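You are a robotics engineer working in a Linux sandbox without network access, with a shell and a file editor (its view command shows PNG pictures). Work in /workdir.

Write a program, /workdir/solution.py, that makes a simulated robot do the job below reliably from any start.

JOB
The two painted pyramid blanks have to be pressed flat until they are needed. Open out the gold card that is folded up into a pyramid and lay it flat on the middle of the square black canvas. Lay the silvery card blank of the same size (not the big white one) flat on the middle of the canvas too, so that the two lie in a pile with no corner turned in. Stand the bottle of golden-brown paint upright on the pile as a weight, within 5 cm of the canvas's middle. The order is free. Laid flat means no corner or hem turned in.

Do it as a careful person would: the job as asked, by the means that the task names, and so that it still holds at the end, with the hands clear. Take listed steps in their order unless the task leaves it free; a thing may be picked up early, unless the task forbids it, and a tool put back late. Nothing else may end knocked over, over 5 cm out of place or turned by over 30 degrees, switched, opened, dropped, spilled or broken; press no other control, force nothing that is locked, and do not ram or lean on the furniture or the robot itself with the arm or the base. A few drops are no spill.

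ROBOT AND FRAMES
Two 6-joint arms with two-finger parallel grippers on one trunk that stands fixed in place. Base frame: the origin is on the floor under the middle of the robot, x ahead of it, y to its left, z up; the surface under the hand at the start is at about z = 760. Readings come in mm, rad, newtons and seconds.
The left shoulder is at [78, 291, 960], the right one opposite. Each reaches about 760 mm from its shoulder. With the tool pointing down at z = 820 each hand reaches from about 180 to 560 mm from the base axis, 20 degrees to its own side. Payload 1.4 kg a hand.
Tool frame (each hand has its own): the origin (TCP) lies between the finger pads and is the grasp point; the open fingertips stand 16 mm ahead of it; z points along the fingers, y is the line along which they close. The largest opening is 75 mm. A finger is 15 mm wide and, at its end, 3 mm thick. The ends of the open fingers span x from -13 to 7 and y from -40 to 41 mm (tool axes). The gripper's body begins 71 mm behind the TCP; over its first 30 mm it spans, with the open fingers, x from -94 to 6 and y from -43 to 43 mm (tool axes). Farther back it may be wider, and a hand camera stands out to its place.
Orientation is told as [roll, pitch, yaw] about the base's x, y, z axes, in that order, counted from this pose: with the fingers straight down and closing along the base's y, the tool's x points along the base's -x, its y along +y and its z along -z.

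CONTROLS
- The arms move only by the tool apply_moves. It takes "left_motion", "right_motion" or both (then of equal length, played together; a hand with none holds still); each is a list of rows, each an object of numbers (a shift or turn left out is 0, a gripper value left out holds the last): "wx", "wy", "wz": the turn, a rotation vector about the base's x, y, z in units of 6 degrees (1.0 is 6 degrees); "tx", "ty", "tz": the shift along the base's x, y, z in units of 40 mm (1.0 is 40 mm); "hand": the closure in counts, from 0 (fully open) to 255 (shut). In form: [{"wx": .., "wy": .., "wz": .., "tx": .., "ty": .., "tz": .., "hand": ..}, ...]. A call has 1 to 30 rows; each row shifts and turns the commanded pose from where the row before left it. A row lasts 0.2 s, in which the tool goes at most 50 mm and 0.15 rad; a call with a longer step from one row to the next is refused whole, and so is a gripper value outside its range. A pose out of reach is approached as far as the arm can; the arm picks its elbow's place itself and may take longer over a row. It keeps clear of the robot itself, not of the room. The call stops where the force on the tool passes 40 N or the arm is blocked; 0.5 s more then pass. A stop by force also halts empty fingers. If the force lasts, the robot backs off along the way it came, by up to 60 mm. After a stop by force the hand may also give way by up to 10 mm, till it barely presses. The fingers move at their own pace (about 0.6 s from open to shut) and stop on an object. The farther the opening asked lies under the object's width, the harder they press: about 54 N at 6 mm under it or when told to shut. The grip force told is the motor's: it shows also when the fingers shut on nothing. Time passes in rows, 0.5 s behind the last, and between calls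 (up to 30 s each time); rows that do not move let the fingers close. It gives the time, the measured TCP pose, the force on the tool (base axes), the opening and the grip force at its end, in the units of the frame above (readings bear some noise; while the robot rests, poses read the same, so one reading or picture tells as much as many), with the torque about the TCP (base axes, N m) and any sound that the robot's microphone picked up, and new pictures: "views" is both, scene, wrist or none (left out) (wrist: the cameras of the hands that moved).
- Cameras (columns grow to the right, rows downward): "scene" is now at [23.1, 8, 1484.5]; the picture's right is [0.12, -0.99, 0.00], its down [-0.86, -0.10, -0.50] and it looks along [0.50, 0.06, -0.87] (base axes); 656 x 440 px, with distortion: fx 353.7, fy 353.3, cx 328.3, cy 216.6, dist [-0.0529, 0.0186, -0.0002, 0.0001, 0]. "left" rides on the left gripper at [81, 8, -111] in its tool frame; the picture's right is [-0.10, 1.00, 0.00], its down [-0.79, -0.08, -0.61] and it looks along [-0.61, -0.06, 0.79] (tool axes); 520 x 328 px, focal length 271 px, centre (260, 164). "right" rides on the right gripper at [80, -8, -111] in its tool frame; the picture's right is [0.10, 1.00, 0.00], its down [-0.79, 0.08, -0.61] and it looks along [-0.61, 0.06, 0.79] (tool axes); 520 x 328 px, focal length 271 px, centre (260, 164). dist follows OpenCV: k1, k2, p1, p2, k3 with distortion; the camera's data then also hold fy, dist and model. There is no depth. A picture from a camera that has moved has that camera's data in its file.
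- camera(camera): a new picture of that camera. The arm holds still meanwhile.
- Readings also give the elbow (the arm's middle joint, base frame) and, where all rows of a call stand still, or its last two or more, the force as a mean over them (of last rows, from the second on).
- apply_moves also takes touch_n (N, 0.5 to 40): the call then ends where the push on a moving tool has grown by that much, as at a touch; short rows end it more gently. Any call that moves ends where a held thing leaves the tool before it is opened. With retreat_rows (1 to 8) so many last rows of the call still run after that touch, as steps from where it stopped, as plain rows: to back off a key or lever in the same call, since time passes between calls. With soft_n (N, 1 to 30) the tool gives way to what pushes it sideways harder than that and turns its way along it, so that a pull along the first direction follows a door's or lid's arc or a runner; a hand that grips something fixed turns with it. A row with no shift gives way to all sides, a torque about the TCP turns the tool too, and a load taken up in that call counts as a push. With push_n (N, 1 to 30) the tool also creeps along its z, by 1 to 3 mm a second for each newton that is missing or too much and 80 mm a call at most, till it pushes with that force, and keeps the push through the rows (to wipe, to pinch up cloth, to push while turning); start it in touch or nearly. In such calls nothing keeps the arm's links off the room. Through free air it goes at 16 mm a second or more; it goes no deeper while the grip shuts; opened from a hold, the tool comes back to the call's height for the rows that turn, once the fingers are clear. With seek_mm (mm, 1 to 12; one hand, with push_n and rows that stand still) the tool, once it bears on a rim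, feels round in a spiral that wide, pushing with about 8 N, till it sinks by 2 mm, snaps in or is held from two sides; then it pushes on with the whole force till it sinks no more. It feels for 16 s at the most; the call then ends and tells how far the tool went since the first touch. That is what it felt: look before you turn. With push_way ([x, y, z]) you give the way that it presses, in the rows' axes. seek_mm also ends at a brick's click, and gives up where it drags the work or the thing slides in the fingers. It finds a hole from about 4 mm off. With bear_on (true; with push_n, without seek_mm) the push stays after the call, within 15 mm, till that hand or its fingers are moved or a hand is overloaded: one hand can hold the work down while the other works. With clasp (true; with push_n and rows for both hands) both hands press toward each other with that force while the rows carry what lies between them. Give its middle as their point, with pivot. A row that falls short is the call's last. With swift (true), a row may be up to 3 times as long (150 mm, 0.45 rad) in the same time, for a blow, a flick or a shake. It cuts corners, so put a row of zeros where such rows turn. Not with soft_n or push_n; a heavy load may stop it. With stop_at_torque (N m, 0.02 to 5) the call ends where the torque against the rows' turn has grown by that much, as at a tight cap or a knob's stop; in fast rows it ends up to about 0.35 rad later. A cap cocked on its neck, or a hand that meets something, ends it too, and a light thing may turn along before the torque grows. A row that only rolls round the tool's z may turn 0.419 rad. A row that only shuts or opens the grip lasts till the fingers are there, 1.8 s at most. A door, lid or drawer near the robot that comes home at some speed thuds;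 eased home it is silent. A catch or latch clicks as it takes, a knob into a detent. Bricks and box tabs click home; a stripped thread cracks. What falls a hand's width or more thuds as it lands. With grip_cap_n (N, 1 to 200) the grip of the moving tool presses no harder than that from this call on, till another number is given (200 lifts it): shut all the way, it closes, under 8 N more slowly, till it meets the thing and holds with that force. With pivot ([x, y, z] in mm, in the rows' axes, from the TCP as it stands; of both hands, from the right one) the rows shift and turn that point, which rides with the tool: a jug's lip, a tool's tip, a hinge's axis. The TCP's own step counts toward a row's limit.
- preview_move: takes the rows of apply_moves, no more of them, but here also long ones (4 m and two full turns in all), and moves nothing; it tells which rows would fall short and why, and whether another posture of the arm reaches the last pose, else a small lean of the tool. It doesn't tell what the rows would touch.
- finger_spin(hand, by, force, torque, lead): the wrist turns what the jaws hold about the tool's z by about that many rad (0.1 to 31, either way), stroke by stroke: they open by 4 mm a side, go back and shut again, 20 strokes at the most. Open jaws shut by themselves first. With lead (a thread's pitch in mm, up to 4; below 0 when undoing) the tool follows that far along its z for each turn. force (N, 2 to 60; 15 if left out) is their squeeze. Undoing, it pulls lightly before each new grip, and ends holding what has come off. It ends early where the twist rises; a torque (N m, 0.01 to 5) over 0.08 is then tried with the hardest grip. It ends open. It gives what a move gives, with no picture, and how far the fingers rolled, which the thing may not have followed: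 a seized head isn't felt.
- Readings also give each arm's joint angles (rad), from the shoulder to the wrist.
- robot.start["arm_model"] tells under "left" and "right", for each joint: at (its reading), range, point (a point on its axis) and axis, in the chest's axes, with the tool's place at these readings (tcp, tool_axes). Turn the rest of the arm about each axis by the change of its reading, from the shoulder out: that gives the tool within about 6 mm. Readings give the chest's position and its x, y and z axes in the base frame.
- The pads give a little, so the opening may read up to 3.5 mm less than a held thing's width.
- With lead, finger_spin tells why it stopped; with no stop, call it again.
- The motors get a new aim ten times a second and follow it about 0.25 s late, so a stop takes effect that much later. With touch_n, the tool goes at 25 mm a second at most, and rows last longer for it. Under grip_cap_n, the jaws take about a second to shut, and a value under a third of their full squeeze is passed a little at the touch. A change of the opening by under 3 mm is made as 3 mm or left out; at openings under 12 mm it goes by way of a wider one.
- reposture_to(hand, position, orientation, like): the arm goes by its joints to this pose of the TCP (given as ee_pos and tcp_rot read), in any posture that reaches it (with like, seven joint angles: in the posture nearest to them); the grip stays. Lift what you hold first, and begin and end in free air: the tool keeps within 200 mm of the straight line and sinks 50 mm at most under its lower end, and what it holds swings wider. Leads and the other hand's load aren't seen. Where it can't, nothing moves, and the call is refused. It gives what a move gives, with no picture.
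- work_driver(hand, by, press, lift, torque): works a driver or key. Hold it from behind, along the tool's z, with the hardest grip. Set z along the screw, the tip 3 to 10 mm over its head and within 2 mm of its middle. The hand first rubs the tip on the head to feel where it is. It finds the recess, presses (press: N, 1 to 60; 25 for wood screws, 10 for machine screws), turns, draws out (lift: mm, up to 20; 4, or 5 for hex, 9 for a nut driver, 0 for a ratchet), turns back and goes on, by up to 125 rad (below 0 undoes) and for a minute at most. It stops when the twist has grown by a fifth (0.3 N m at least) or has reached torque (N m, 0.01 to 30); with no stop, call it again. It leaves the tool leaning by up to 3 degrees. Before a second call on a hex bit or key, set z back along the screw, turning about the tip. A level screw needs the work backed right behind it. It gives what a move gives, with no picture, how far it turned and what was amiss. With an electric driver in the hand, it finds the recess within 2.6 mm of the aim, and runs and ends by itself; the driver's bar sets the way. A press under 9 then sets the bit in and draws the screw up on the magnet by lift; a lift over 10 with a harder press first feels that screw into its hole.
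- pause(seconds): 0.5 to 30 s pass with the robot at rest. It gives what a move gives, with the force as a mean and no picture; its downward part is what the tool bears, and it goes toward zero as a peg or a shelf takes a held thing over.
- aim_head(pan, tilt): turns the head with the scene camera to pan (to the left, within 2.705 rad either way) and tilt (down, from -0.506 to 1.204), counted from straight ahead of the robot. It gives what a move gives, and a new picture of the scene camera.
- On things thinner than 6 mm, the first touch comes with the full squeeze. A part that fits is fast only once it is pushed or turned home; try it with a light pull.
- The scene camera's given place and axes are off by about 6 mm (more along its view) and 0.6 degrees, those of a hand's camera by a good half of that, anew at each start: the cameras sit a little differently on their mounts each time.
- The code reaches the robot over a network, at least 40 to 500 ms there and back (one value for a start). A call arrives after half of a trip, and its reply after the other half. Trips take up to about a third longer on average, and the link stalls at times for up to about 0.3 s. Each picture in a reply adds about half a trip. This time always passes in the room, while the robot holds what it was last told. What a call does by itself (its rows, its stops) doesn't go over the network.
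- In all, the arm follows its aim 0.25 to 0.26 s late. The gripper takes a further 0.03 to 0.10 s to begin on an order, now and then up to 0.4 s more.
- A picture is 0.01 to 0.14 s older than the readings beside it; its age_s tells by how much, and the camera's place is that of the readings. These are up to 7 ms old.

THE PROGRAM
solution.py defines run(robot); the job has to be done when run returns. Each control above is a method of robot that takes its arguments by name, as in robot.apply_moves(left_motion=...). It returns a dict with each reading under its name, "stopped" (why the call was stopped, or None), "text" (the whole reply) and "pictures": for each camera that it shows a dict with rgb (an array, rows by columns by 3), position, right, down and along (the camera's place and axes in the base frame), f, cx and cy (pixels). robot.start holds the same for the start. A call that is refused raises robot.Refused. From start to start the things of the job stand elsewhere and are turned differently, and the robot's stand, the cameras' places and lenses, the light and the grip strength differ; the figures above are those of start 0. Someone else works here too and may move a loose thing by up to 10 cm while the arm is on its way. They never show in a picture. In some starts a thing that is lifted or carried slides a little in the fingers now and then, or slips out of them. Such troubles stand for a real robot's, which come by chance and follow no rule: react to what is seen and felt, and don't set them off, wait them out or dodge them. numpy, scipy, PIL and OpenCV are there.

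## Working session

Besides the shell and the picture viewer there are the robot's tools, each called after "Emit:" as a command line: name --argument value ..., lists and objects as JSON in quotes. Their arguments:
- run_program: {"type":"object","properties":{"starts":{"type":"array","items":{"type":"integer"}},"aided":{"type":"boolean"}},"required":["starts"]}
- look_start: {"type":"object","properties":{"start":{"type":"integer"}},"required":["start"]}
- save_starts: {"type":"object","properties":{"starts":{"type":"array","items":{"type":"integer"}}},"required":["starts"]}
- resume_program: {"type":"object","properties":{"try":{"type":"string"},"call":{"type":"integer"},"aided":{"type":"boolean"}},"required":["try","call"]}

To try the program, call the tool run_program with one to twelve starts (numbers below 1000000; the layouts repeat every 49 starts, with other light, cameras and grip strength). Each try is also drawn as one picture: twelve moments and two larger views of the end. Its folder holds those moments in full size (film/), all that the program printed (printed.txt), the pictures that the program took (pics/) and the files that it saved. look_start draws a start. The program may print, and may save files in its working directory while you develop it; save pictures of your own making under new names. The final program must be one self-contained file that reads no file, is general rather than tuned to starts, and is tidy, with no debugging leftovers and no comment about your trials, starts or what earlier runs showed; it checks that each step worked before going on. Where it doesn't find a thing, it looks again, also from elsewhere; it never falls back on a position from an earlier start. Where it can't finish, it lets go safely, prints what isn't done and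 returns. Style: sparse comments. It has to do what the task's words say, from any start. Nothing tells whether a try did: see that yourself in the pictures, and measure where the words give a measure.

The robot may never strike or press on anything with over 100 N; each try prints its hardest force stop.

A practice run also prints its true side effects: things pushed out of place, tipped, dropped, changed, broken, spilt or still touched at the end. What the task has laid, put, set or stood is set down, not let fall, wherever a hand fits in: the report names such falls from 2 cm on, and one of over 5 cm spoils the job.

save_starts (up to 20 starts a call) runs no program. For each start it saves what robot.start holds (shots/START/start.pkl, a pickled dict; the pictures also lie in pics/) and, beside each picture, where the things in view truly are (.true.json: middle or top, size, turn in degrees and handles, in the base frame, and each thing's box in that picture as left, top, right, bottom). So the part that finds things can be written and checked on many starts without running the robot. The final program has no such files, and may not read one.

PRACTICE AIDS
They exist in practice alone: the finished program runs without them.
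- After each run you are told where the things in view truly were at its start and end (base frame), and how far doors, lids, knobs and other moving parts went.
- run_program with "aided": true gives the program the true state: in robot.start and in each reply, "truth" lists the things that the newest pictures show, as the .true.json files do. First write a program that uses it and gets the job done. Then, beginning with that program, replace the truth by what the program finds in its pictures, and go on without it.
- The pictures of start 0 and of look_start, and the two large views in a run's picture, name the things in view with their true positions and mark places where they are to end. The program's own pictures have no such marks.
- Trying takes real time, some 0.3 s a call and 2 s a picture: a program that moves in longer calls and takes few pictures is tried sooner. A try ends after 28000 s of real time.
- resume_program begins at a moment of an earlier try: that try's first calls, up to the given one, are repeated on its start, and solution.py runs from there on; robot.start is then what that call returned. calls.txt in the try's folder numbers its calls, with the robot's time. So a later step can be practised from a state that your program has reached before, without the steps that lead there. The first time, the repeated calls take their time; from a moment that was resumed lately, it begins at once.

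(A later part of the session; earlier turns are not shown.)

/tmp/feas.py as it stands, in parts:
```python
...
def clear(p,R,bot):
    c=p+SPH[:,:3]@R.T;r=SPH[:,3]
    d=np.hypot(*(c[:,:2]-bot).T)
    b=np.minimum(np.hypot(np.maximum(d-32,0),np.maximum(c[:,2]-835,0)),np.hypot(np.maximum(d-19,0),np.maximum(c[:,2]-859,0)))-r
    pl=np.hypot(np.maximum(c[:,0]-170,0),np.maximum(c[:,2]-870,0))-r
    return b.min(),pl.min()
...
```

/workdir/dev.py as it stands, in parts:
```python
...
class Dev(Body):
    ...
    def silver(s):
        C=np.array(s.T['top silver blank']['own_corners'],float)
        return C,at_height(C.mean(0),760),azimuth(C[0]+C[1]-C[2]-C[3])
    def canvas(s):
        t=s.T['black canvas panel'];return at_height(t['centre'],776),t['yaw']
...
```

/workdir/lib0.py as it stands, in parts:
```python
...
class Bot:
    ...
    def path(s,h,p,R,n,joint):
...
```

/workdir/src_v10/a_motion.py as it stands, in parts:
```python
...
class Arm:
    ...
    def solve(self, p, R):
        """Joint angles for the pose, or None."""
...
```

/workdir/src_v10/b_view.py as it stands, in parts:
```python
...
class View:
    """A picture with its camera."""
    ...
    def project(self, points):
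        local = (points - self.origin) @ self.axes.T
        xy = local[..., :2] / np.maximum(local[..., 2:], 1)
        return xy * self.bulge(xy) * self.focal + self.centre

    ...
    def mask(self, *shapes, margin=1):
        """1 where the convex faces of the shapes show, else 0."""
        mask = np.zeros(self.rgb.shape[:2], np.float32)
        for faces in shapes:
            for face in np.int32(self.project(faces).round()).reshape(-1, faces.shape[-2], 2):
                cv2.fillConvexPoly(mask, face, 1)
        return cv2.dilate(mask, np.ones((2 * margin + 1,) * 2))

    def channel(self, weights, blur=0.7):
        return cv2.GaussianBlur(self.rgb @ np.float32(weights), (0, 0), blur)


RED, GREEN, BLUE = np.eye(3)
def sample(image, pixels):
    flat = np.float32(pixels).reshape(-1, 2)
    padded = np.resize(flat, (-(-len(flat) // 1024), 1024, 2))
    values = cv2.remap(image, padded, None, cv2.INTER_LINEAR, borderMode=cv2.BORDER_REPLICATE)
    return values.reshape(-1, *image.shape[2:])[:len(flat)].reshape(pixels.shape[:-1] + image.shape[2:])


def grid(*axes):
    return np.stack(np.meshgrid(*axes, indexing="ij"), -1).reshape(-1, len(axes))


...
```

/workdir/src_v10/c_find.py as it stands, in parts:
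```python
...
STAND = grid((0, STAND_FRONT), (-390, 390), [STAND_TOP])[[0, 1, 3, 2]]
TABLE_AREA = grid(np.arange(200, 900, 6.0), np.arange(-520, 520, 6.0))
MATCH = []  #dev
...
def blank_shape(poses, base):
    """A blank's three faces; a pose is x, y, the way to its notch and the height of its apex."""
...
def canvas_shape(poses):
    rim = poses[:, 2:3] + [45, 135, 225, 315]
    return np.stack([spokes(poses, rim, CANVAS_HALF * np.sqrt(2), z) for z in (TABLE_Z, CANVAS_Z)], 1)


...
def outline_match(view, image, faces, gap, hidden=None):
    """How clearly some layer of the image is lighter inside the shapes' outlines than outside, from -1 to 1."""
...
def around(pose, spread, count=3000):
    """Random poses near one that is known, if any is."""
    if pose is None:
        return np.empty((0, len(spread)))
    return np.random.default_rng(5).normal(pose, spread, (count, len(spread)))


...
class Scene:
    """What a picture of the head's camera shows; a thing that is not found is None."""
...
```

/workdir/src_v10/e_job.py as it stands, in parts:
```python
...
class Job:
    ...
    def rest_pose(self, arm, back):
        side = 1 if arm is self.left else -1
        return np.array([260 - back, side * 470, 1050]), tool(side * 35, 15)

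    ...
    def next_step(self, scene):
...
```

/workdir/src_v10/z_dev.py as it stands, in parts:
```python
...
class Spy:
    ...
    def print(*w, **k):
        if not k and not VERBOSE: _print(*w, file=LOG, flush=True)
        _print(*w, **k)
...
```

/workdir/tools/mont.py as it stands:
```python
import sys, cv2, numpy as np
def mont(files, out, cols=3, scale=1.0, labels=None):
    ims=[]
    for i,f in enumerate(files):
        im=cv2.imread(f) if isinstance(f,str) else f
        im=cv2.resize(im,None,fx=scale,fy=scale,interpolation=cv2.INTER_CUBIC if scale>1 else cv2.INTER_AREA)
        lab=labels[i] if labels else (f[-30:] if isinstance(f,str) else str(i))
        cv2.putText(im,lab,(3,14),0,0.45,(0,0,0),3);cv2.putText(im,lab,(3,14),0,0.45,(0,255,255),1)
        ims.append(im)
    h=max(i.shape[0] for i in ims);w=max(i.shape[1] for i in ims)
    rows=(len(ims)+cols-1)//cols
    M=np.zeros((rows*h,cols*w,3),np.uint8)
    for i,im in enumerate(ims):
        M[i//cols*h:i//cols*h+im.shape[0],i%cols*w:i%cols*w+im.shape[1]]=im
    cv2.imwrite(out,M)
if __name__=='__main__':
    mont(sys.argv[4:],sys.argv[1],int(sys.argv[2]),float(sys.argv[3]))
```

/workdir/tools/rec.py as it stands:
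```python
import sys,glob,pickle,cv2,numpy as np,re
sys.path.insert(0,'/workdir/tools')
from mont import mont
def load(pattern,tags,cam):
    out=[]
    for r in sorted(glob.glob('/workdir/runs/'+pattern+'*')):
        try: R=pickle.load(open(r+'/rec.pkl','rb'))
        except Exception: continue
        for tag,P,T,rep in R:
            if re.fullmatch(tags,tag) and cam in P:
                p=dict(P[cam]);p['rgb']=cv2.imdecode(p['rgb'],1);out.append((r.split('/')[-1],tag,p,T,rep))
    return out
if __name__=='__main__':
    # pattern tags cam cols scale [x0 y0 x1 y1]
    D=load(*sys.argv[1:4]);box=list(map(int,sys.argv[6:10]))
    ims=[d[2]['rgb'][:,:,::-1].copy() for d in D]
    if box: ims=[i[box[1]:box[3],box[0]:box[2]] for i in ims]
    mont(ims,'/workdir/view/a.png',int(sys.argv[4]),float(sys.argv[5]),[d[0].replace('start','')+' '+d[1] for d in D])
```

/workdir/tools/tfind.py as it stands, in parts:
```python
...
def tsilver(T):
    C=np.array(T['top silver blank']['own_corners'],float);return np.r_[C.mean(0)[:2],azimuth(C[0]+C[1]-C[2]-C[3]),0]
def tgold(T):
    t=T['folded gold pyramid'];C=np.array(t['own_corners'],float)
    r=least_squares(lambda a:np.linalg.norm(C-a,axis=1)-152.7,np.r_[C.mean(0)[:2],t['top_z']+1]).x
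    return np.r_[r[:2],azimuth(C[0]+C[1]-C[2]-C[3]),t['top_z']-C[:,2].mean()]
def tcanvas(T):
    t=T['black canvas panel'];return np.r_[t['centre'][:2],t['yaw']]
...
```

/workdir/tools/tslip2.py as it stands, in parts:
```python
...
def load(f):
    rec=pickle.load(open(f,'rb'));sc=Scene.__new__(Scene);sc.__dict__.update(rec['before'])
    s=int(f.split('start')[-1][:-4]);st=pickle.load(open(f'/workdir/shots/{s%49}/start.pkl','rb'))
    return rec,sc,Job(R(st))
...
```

```bash
cd /workdir && cat > tools/replay.py <<'EOF'
"""Helpers to replay a run's scene pictures offline."""
import sys, json, glob, pickle, cv2, numpy as np
sys.path.insert(0, '/workdir/src'); sys.path.insert(0, '/workdir/tools')
np.set_printoptions(suppress=True, linewidth=200, precision=1)
from e_job import *
import e_job, c_find, d_plan
def pic(path):
    p = json.load(open(path[:-4] + '.json')); p['rgb'] = cv2.imread(path)[..., ::-1].copy(); return p
def start(n):
    return pickle.load(open(f'/workdir/shots/{n % 49}/start.pkl', 'rb'))
class Fake:
    class Refused(Exception): pass
    def __init__(s, n): s.start = start(n)
def draw(scene, scale=3, box=None):
    v = scene.view; im = cv2.resize(np.uint8(v.rgb[..., ::-1]), None, fx=scale, fy=scale, interpolation=cv2.INTER_CUBIC)
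    def poly(faces, col):
        for f in faces: cv2.polylines(im, [np.int32((v.project(f) + 0.5) * scale)], True, col, 1)
    if scene.canvas is not None: poly(canvas_shape(scene.canvas[None])[0], (0, 255, 0))
    if scene.silver is not None: poly(blank_shape(scene.silver[None], scene.base)[0], (255, 128, 0))
    if scene.gold is not None: poly(blank_shape(scene.gold[None], scene.base)[0], (0, 255, 255))
    if box:
        c = np.int32(v.project(scene.middle + [box[2], 0, 0]) * scale); w, h = box[0] * scale, box[1] * scale
        im = im[max(c[1] - h, 0):c[1] + h, max(c[0] - w, 0):c[0] + w]
    return im
EOF
cat > /tmp/r234.py <<'EOF'
from replay import *
import traceback
from mont import mont
last=None; ims=[]
for n in ('003','056','062','066'):
    MATCH.clear(); s=Scene(pic(f'runs/070_start234/pics/{n}_scene.png'),last)
    print(n,s.canvas,s.silver,s.gold,s.bottle,np.round(MATCH,2).tolist())
    if n=='003':
        last=s
    elif n=='056':
        pass
    else:
        last=s
    if n=='003':
        job=Job(Fake(234))
        for b in (s.silver,s.gold): b[2]+=70
    ims.append(draw(s,4,(70,60,30)))
mont(ims,'view/a.png',2)
job=Job(Fake(234))
for arm in (job.left,job.right): arm.q=arm.solve(*job.rest_pose(arm,0))
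try: job.next_step(s)
except Exception: traceback.print_exc()
EOF
PYTHONPATH=tools python /tmp/r234.py
```

```text
Traceback (most recent call last):
  File "/tmp/r234.py", line 1, in <module>
    from replay import *
  File "/workdir/tools/replay.py", line 2, in <module>
    import sys, json, glob, pickle, cv2, numpy as np
ModuleNotFoundError: No module named 'cv2'
```

```bash
cd /workdir && echo "PP=$PYTHONPATH"; PYTHONPATH=$PYTHONPATH:tools python /tmp/r234.py
```

```text
003 [358.9 -15.8  50.9] [701.  144.2 345.4   0. ] [740.2 157.8 536.2  88. ] [ 631.9 -114.5  760. ] [0.85, 0.79, 0.67, 0.74]
056 [359.2 -15.5  51.2] [582.6 580.5  36.6   0. ] [617.9 411.6 171.1  88. ] [ 632.2 -113.7  760. ] [0.8, 0.79, 0.5, 0.56]
062 [359.1 -14.7  51.5] [582.8 581.1  37.1   0. ] [618.7 413.4 531.2  88. ] [ 632.  -114.3  760. ] [0.83, 0.79, 0.5, 0.56]
066 [359.1 -14.8  51.5] [582.9 580.6  36.7   0. ] [618.1 412.2 531.2  88. ] [ 632.1 -114.4  760. ] [0.83, 0.79, 0.5, 0.62]Traceback (most recent call last):
  File "/tmp/r234.py", line 21, in <module>
    try: job.next_step(s)
         ~~~~~~~~~~~~~^^^
  File "/workdir/src/e_job.py", line 530, in next_step
    return self.fetch_cards(scene)
           ~~~~~~~~~~~~~~~~^^^^^^^
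  File "/workdir/src/e_job.py", line 170, in fetch_cards
    self.pin_silver(scene, room)
    ~~~~~~~~~~~~~~~^^^^^^^^^^^^^
  File "/workdir/src/e_job.py", line 191, in pin_silver
    R = choose_stance(scene, arm, stances, bottle_obstacle(scene.bottle)).R
        ~~~~~~~~~~~~~^^^^^^^^^^^^^^^^^^^^^^^^^^^^^^^^^^^^^^^^^^^^^^^^^^^^
  File "/workdir/src/d_plan.py", line 78, in choose_stance
    raise Trouble("a place is out of reach")
a_motion.Trouble: a place is out of reach
```

View /workdir/runs/070_start234/pics/062_scene.png

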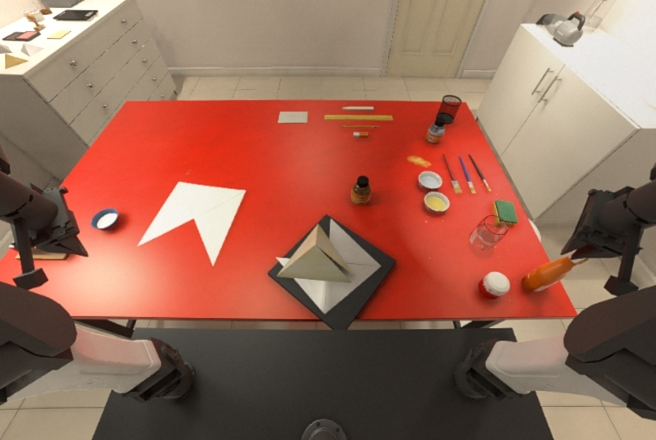

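View /workdir/view/a.png

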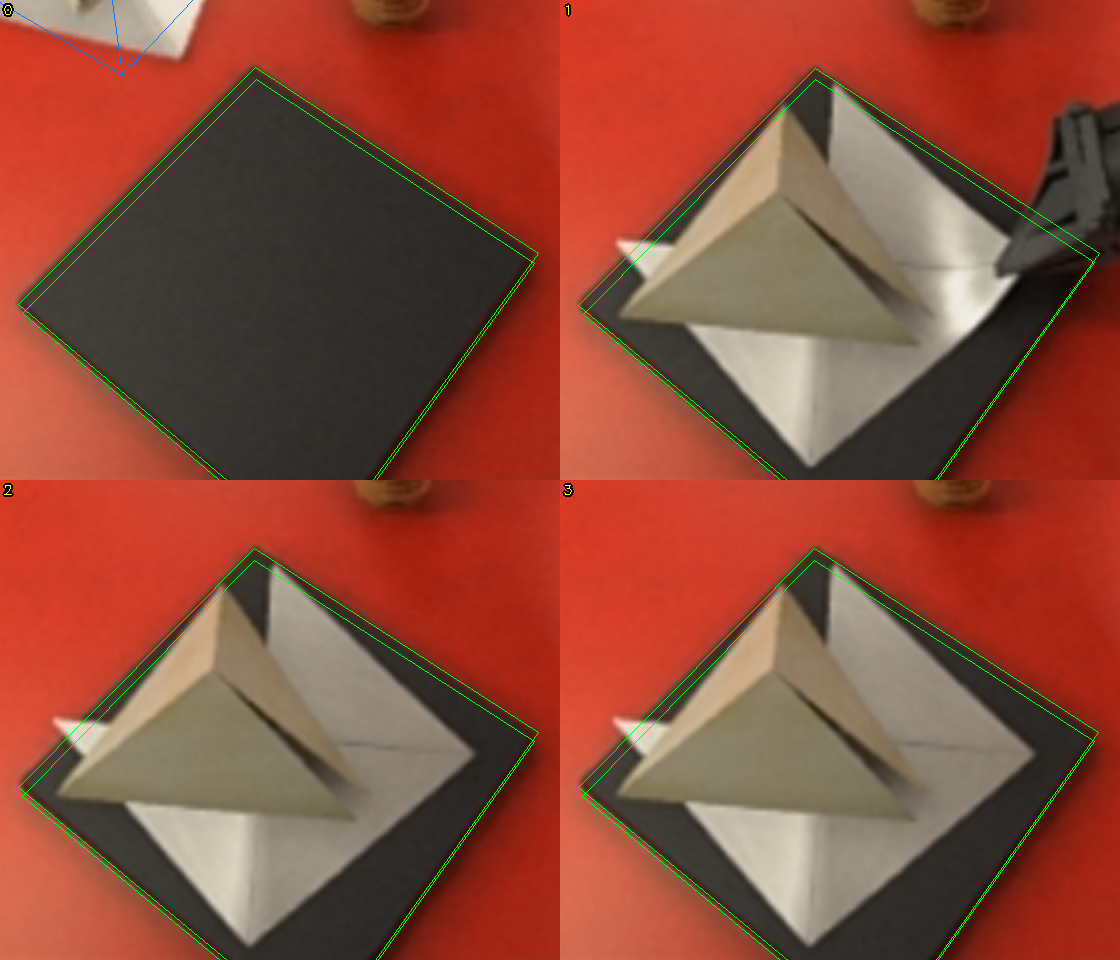

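```bash
cd /workdir
cat > /tmp/r234b.py <<'EOF'
from replay import *
from mont import mont
v=View(pic('runs/070_start234/pics/062_scene.png'))
gold = np.minimum(v.channel(GREEN - BLUE, 1.0), np.maximum(v.channel(GREEN - 0.6 * RED, 1.0), 0)) / 18
image = gold + np.clip((v.channel(GREEN) - 110) / 120, 0, 0.4)
for base in (763,779):
  for gap in (6,3,1.5):
    poses=around(np.array([385,35,235,88.]),(12,12,6,0),20000)
    s=outline_match(v,image,blank_shape(poses,base),gap); print(base,gap,poses[s.argmax()],s.max().round(2))
for name,p in dict(front=(310,268),left=(305,248),right=(328,250),sil1=(350,260),sil2=(315,295),sil3=(335,295),white=(190,200),table=(260,200),canvas=(370,290)).items(): print(name,v.rgb[p[1]-1:p[1]+2,p[0]-1:p[0]+2].mean((0,1)),image[p[1],p[0]].round(2))
spots=TABLE_AREA; good=sample(np.float32(cv2.dilate(gold, np.ones((9, 9))) > 0.5), v.project(np.c_[spots,np.full(len(spots),803)]))>0.5; print(good.sum(),len(good))
cv2.imwrite('view/a.png',np.uint8(np.clip(image*80,0,255)))
last=None
for n in ('003','060','067'):
    MATCH.clear(); s=Scene(pic(f'runs/070_start235/pics/{n}_scene.png'),last); last=last or s
    print(n,s.canvas,s.silver,s.gold,s.bottle,np.round(MATCH,2).tolist())
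EOF
PYTHONPATH=$PYTHONPATH:tools python /tmp/r234b.py; cat tools/tscene.py; ls runs/*/rec.pkl | wc -l; nproc; free -g | head -2
```

```text
763 6 [392.4  54.5 235.6  88. ] 0.53
763 3 [394.4  45.2 235.4  88. ] 0.55
763 1.5 [395.1  40.5 236.   88. ] 0.44
779 6 [383.3  51.2 234.9  88. ] 0.54
779 3 [386.6  44.1 235.6  88. ] 0.56
779 1.5 [386.   39.1 236.2  88. ] 0.45
front [135.3 125.9  99.3] 1.61
left [204.2 172.6 135.8] 2.44
right [144.8 124.8  95.8] 1.73
sil1 [146.1 134.8 120.7] 0.99
sil2 [208.2 199.7 180.4] 1.47
sil3 [153.3 143.3 127.8] 1.14
white [244.2 242.2 230.9] 1.03
table [221.4  56.3  34.3] 0.0
canvas [44.7 41.8 38.1] 0.21
5065 20358
003 [271.    9.1  -0.5] [645.   79.4 344.7   0. ] [678.8  90.3 177.3  88. ] [ 455.2 -326.4  760. ] [0.67, 0.86, 0.75, 0.76]
060 [272.6   8.   -0.9] None [678.8  90.3 177.2  88. ] None [0.59, 0.5, 0.39, 0.86, 0.34]
067 [274.3   9.   -0.6] None [679.2  90.5 177.3  88. ] [ 455.6 -326.5  760. ] [0.62, 0.86, 0.87, 0.32]
import sys,time;sys.path[:0]=['/workdir/tools','/workdir/src']
from tfind import *
last=prev=None;ALL=[]
for run,tag,p,T,rep in load(sys.argv[1],sys.argv[2],'scene'):
    if run!=prev: last=None
    prev=run
    if last and abs(wrap(tsilver(T)[2]-last.silver[2]))>15:
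        turn=tsilver(T)[2]-last.silver[2];last.silver[2]+=turn;last.gold[2]+=turn
    MATCH.clear();t=time.time();s=Scene(p,last)
    if not s.missing(): last=s
    e=[np.array(eval(d(a,b,per) or '[999,0,0]'),float) for a,b,per in ((s.canvas,tcanvas(T),90),(s.gold,tgold(T),360),(s.silver,tsilver(T),360),(s.bottle,tbottle(T),360))]
    bad=max(np.abs(x[:2]-e[0][:2]).max() for x in e)>float(sys.argv[3]) or max(abs(x[2]) for x in e)>5 or min(MATCH)<0.48
    ALL.append([MATCH[0],MATCH[1],MATCH[-2],MATCH[-1]])
    if bad or abs(e[1][-1])>12: print(run[-7:],tag[:6],'c',d(s.canvas,tcanvas(T),90),'g',d(s.gold,tgold(T)),'s',d(s.silver,tsilver(T)),'b',d(s.bottle,tbottle(T)),np.round(MATCH,2))
print(len(ALL),np.min(ALL,0).round(2),np.percentile(ALL,10,axis=0).round(2))
129
2
               total        used        free      shared  buff/cache   available
Mem:               3           0           3           0           0           3
```

```bash
cd /workdir && cat tools/tfind.py; ls runs/*/rec.pkl | sed 's#runs/##; s#/rec.pkl##' | tr '\n' ' '; ls shots | wc -l; ls shots/3 shots/3/pics; du -sh runs
```

```text
import sys,time;sys.path[:0]=['/workdir/tools','/workdir/src']
from rec import load
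from mont import mont
from c_find import *
def tsilver(T):
    C=np.array(T['top silver blank']['own_corners'],float);return np.r_[C.mean(0)[:2],azimuth(C[0]+C[1]-C[2]-C[3]),0]
def tgold(T):
    t=T['folded gold pyramid'];C=np.array(t['own_corners'],float)
    r=least_squares(lambda a:np.linalg.norm(C-a,axis=1)-152.7,np.r_[C.mean(0)[:2],t['top_z']+1]).x
    return np.r_[r[:2],azimuth(C[0]+C[1]-C[2]-C[3]),t['top_z']-C[:,2].mean()]
def tcanvas(T):
    t=T['black canvas panel'];return np.r_[t['centre'][:2],t['yaw']]
def tbottle(T):
    t=T['gold paint bottle'];return np.r_[t['centre'][:2],t['foot_top_z'][0]]
def draw(im,view,faces,col,S):
    for f in faces: cv2.polylines(im,[np.int32(((view.project(f)+.5)*S-.5)*16)],True,col,1,cv2.LINE_AA,4)
def d(a,b,per=360):
    if a is None: return None
    e=a-b;e[2]=wrap(e[2],per);return str(e.round().astype(int).tolist()).replace(' ','')
if __name__=='__main__':
  ims=[]
  for run,tag,p,T,rep in load(sys.argv[1],sys.argv[2],'scene'):
    v=View(p);t=time.time();MATCH.clear()
    c=find_canvas(v);g=find_gold(v,763);s=find_silver(v,763,g,g);b=find_bottle(v,760)
    print(run,'c',d(c,tcanvas(T),90),'g',d(g,tgold(T)),'s',d(s,tsilver(T)),'b',d(b,tbottle(T)),np.round(MATCH,2),f'{time.time()-t:.1f}s')
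    im=cv2.resize(p['rgb'][:,:,::-1],None,fx=2,fy=2,interpolation=cv2.INTER_CUBIC)
    draw(im,v,canvas_shape(c[None])[0],(0,255,0),2);draw(im,v,blank_shape(g[None],763)[0],(255,0,0),2);draw(im,v,blank_shape(s[None],763)[0],(0,160,0),2)
    if b is not None: draw(im,v,bottle_shape(b[None],v.origin)[0],(255,255,0),2)
    ims.append(im[240:720,400:900])
  mont(ims,'/workdir/view/a.png',4,0.8,['']*len(ims))
018_start1 018_start13 018_start16 018_start3 018_start5 019_start21 019_start26 019_start9 021_start0 022_start0 023_start50 023_start54 023_start66 023_start97 024_start60 024_start66 024_start80 024_start87 024_start97 025_start60 025_start72 025_start80 026_start100 026_start102 026_start104 026_start105 026_start106 026_start110 026_start112 026_start117 027_start112 028_start112 029_start112 030_start112 031_start112 032_start100 032_start101 032_start103 032_start110 032_start112 032_start117 032_start98 032_start99 033_start107 033_start108 033_start109 033_start111 033_start113 034_start108 034_start111 034_start114 034_start115 034_start116 034_start118 034_start119 034_start120 034_start125 034_start135 035_start135 037_start108 038_start120 038_start121 038_start122 038_start123 038_start124 038_start126 038_start127 038_start128 038_start129 038_start135 039_start128 039_start135 040_start128 040_start135 041_start120 041_start128 041_start130 041_start131 041_start132 041_start133 041_start134 041_start135 042_start133 043_start133 044_start136 044_start137 044_start138 044_start139 044_start140 044_start141 045_start136 046_start136 047_start136 048_start140 049_start136 050_start140 051_start139 051_start142 051_start143 051_start144 051_start145 051_start146 052_start145 053_start146 058_start101 058_start110 058_start123 058_start131 058_start143 058_start98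 060_start244 060_start293 060_start342 060_start391 061_start391 062_start342 063_start244 064_start195 064_start207 064_start244 064_start256 064_start342 064_start391 065_start166 065_start256 065_start342 066_start166 066_start256 066_start342 49
shots/3:
pics
start.pkl

shots/3/pics:
000_left.json
000_left.png
000_left.true.json
000_right.json
000_right.png
000_right.true.json
000_scene.json
000_scene.png
000_scene.true.json
4.5G	runs
```

```bash
cd /workdir && cat tools/rec.py | head -20; cat > tools/mkset.py <<'EOF'
"""Collects the survey pictures of aided runs, with the truth, in view/set.pkl."""
import glob, pickle, sys
out=[]
for f in sorted(glob.glob('/workdir/runs/*/rec.pkl')):
    run=f.split('/')[-2]
    if int(run[:3])<22: continue
    for tag,P,T,rep in pickle.load(open(f,'rb')):
        if 'scene' in P and tag in('survey','draw_silver') and all(k in T for k in('black canvas panel','top silver blank','folded gold pyramid','gold paint bottle')):
            out.append((run,tag,P['scene'],T))
pickle.dump(out,open('/workdir/view/set.pkl','wb')); print(len(out))
EOF
python tools/mkset.py; ls -la view/set.pkl
cat > /tmp/stats.py <<'EOF'
from replay import *
from scipy.optimize import least_squares
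import tfind
from tfind import tsilver,tgold,tcanvas
S=pickle.load(open('view/set.pkl','rb')); rows=[]; seen={}
for run,tag,p,T in S:
    if tag!='survey': continue
    p=dict(p,rgb=cv2.imdecode(p['rgb'],1)); v=View(p)
    g,s,c=tgold(T),tsilver(T),tcanvas(T)
    zs=np.array(T['top silver blank']['own_corners'])[:,2].mean()
    if zs<700: continue
    er=lambda m:cv2.erode(m,np.ones((7,7)))>0
    gf=blank_shape(g[None],zs)[0]; mg=v.mask(gf,margin=0); ms=v.mask(blank_shape(s[None],zs)[0],margin=0); mc=v.mask(canvas_shape(c[None])[0],margin=0); st=v.mask(STAND,margin=8)
    y=np.log((v.channel(GREEN,1.0)+2)/(v.channel(BLUE,1.0)+2)); G=v.channel(GREEN,1.0); r=np.log((v.channel(RED,1.0)+2)/(G+2))
    A=er(mg*(1-st)); B=er(ms*(1-mg)*(1-st)); C=er(mc*(1-mg)*(1-ms)*(1-st))&(v.channel(RED)<90)
    W=(G>170)&(r<0.12)&(cv2.dilate(mg+ms,np.ones((15,15)))==0)&(v.mask(grid((300,700),(240,650),[760])[[0,1,3,2]])>0); W=er(np.float32(W))
    f=lambda m,im,q=50:np.percentile(im[m],q) if m.sum()>20 else np.nan
    rows.append([int(run.split('start')[1]),g[3],f(A,y,10),f(A,y),f(B,y),f(B,y,90),f(C,y),f(W,y),f(A,G,10),f(A,G,90),f(B,G,10),f(B,G,90),f(W,G),f(A,r),f(B,r),f(C,r),f(W,r)])
R=np.array(rows); np.save('/tmp/R.npy',R); np.set_printoptions(precision=2)
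names='start h gold10 gold sil sil90 can white Gg10 Gg90 Gs10 Gs90 Gw rg rs rc rw'.split()
for n,col in zip(names,R.T): print(n,np.nanpercentile(col,[0,2,25,50,75,98,100]))
for n,col in dict(g_c=R[:,3]-R[:,6],g10_c=R[:,2]-R[:,6],s_c=R[:,4]-R[:,6],s90_c=R[:,5]-R[:,6],w_c=R[:,7]-R[:,6],g_s=R[:,3]-R[:,4],g_w=R[:,3]-R[:,7]).items(): print(n,np.nanpercentile(col,[0,2,25,50,75,98,100]))
EOF
PYTHONPATH=$PYTHONPATH:tools python /tmp/stats.py
```

```text
import sys,glob,pickle,cv2,numpy as np,re
sys.path.insert(0,'/workdir/tools')
from mont import mont
def load(pattern,tags,cam):
    out=[]
    for r in sorted(glob.glob('/workdir/runs/'+pattern+'*')):
        try: R=pickle.load(open(r+'/rec.pkl','rb'))
        except Exception: continue
        for tag,P,T,rep in R:
            if re.fullmatch(tags,tag) and cam in P:
                p=dict(P[cam]);p['rgb']=cv2.imdecode(p['rgb'],1);out.append((r.split('/')[-1],tag,p,T,rep))
    return out
if __name__=='__main__':
    # pattern tags cam cols scale [x0 y0 x1 y1]
    D=load(*sys.argv[1:4]);box=list(map(int,sys.argv[6:10]))
    ims=[d[2]['rgb'][:,:,::-1].copy() for d in D]
    if box: ims=[i[box[1]:box[3],box[0]:box[2]] for i in ims]
    mont(ims,'/workdir/view/a.png',int(sys.argv[4]),float(sys.argv[5]),[d[0].replace('start','')+' '+d[1] for d in D])
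1230
-rw-r--r-- 1 agent agent 481327819 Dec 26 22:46 view/set.pkl
start [  0.  60. 108. 128. 142. 391. 391.]
h [ 0.5   1.5  26.69 30.5  83.06 86.5  94.5 ]
gold10 [-0.06  0.01  0.08  0.11  0.14  0.2   0.22]
gold [0.01 0.09 0.12 0.16 0.19 0.36 0.39]
sil [-0.06 -0.04  0.    0.03  0.06  0.1   0.12]
sil90 [-0.03 -0.03  0.02  0.04  0.09  0.29  0.51]
can [-0.08 -0.07 -0.03 -0.    0.02  0.08  0.11]
white [-0.04 -0.02 -0.    0.    0.02  0.06  0.08]
Gg10 [ 33.02  40.32 117.25 148.52 165.82 210.45 223.76]
Gg90 [124.54 151.52 201.31 217.85 236.64 254.84 254.93]
Gs10 [ 24.91  43.77 107.81 132.47 166.94 216.49 244.73]
Gs90 [107.38 122.8  151.08 186.88 236.3  254.89 254.94]
Gw [216.7  229.55 245.26 254.09 254.58 254.81 254.85]
rg [-0.09 -0.04  0.01  0.04  0.08  1.31  1.36]
rs [-0.12 -0.04  0.01  0.02  0.05  0.1   0.15]
rc [-0.13 -0.07 -0.01  0.02  0.04  0.11  0.15]
rw [-0.11 -0.06 -0.01 -0.    0.    0.03  0.04]
g_c [0.07 0.12 0.15 0.16 0.16 0.39 0.42]
g10_c [-0.11  0.01  0.1   0.12  0.13  0.16  0.16]
s_c [-0.11  0.    0.02  0.03  0.04  0.1   0.11]
s90_c [0.   0.01 0.03 0.04 0.06 0.28 0.5 ]
w_c [-0.11 -0.06 -0.02  0.01  0.04  0.07  0.07]
g_s [0.02 0.07 0.12 0.13 0.14 0.3  0.32]
g_w [0.01 0.09 0.12 0.15 0.18 0.36 0.39]
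```

```bash
cd /workdir && cat > /tmp/wake.py <<'EOF'
from replay import *
from collections import Counter
out=[]
for f in sorted(glob.glob('/workdir/runs/*/rec.pkl')):
    run=f.split('/')[-2]
    if int(run[:3])<32: continue
    R=pickle.load(open(f,'rb')); first=None; woke=None; pin=None; sw=None
    for tag,P,T,rep in R:
        t=T.get('folded gold pyramid'); s=T.get('top silver blank')
        if not t or not s: continue
        if first is None: first=t['own_corners']; s0=s['own_corners']
        if woke is None and t['own_corners']!=first: woke=tag
        if sw is None and s['own_corners']!=s0: sw=tag
        if tag=='hover_at_corner' and pin is None:
            pin=np.array(rep['left_ee_pos'])-np.array(first[0]); rt=rep['left_tcp_rot']; rp=np.array(rep['right_ee_pos'])-np.array(first[0])
    if pin is not None and first[0][2]>765 and first[0][2]<770: out.append((run,woke,sw,pin.round(),rp.round()))
print(Counter((o[1],o[2]) for o in out))
for o in out:
    if o[1]!='hover_at_corner': print(*o)
P=np.array([o[3] for o in out if o[1]=='hover_at_corner']); print(np.percentile(P,[0,10,50,90,100],axis=0))
EOF
PYTHONPATH=$PYTHONPATH:tools python /tmp/wake.py; python tools/mont.py view/a.png 3 0.8 runs/070_start235/pics/0{13,20,41}_right.png runs/070_start235/film/01_78s.png runs/070_start235/pics/0{54,60}_scene.png
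```

```text
Counter({('draw_silver', 'hover_at_corner'): 31, ('hover_at_corner', 'hover_at_corner'): 29, ('check_unmoved', 'hover_at_corner'): 11, ('touch_down', 'hover_at_corner'): 1, ('hover_at_corner', 'survey'): 1})
032_start100 draw_silver hover_at_corner [37. 79.  5.] [-52. -95.  50.]
032_start101 draw_silver hover_at_corner [49. 69. 13.] [ -43. -108.   59.]
032_start110 draw_silver hover_at_corner [21. 68. -1.] [ -74. -104.   50.]
032_start112 draw_silver hover_at_corner [52. 73. 20.] [ -41. -103.   42.]
032_start99 draw_silver hover_at_corner [38. 67. 18.] [ -54. -111.   58.]
033_start107 draw_silver hover_at_corner [20. 75. 27.] [-73. -98.  49.]
033_start109 draw_silver hover_at_corner [-27.  79.   3.] [  27. -111.   50.]
034_start135 draw_silver hover_at_corner [37. 68.  1.] [ -58. -101.   50.]
035_start135 draw_silver hover_at_corner [36. 67.  2.] [ -58. -104.   51.]
038_start121 draw_silver hover_at_corner [27. 66.  2.] [ -66. -108.   50.]
038_start122 draw_silver hover_at_corner [ 7. 70.  6.] [ -84. -105.   50.]
038_start124 draw_silver hover_at_corner [33. 69. -1.] [ -57. -105.   50.]
038_start128 draw_silver hover_at_corner [14. 62. 23.] [ -78. -111.   50.]
038_start129 draw_silver hover_at_corner [34. 69. 10.] [ -60. -105.   50.]
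039_start128 draw_silver hover_at_corner [15. 62. 23.] [ -77. -110.   50.]
039_start135 draw_silver hover_at_corner [36. 67.  2.] [ -58. -103.   52.]
040_start128 draw_silver hover_at_corner [14. 63. 22.] [ -78. -109.   51.]
040_start135 draw_silver hover_at_corner [37. 68.  2.] [ -59. -104.   51.]
041_start128 draw_silver hover_at_corner [16. 63. 23.] [ -77. -112.   51.]
041_start131 draw_silver hover_at_corner [40. 80.  0.] [-54. -96.  61.]
041_start134 draw_silver hover_at_corner [23. 61. 20.] [ -68. -113.   49.]
041_start135 touch_down hover_at_corner [38. 67.  1.] [ -59. -101.   50.]
044_start137 draw_silver hover_at_corner [34. 64. 17.] [ -57. -113.   50.]
044_start140 draw_silver hover_at_corner [50. 74. 18.] [ -37. -103.   40.]
044_start141 draw_silver hover_at_corner [43. 80. -5.] [-48. -97.  42.]
051_start143 draw_silver hover_at_corner [43. 67.  5.] [ -48. -106.   51.]
051_start146 draw_silver hover_at_corner [-28.  68.  15.] [  20. -123.   50.]
058_start110 check_unmoved hover_at_corner [19. 71. -1.] [ -76. -103.   50.]
058_start131 check_unmoved hover_at_corner [30. 78.  1.] [-64. -98.  51.]
060_start244 check_unmoved hover_at_corner [-24.  65.  15.] [  26. -123.   51.]
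060_start293 check_unmoved hover_at_corner [-27.  71.  15.] [  23. -124.   54.]
060_start342 draw_silver hover_at_corner [-14.  62.  15.] [  36. -128.   52.]
060_start391 check_unmoved hover_at_corner [-27.  67.  14.] [  24. -125.   53.]
064_start195 check_unmoved hover_at_corner [-24.  68.  14.] [  25. -121.   50.]
064_start207 check_unmoved hover_at_corner [-21.  71.   2.] [  29. -117.   50.]
064_start244 check_unmoved hover_at_corner [-24.  66.  15.] [  26. -123.   52.]
064_start256 check_unmoved hover_at_corner [-16.  69.   2.] [  36. -121.   49.]
064_start342 check_unmoved hover_at_corner [-16.  62.  15.] [  35. -128.   52.]
064_start391 check_unmoved hover_at_corner [-28.  66.  15.] [  26. -123.   52.]
065_start256 draw_silver hover_at_corner [-16.  69.   2.] [  35. -120.   48.]
065_start342 draw_silver hover_at_corner [-14.  62.  14.] [  36. -128.   51.]
066_start256 draw_silver hover_at_corner [-15.  70.   3.] [  35. -120.   49.]
066_start342 draw_silver hover_at_corner [-15.  62.  15.] [  35. -128.   52.]
[[13.  -8.  -5. ]
 [29.9 44.7 -0.3]
 [49.  62.5  8.5]
 [72.  74.  17.2]
 [80.  82.  20. ]]
```

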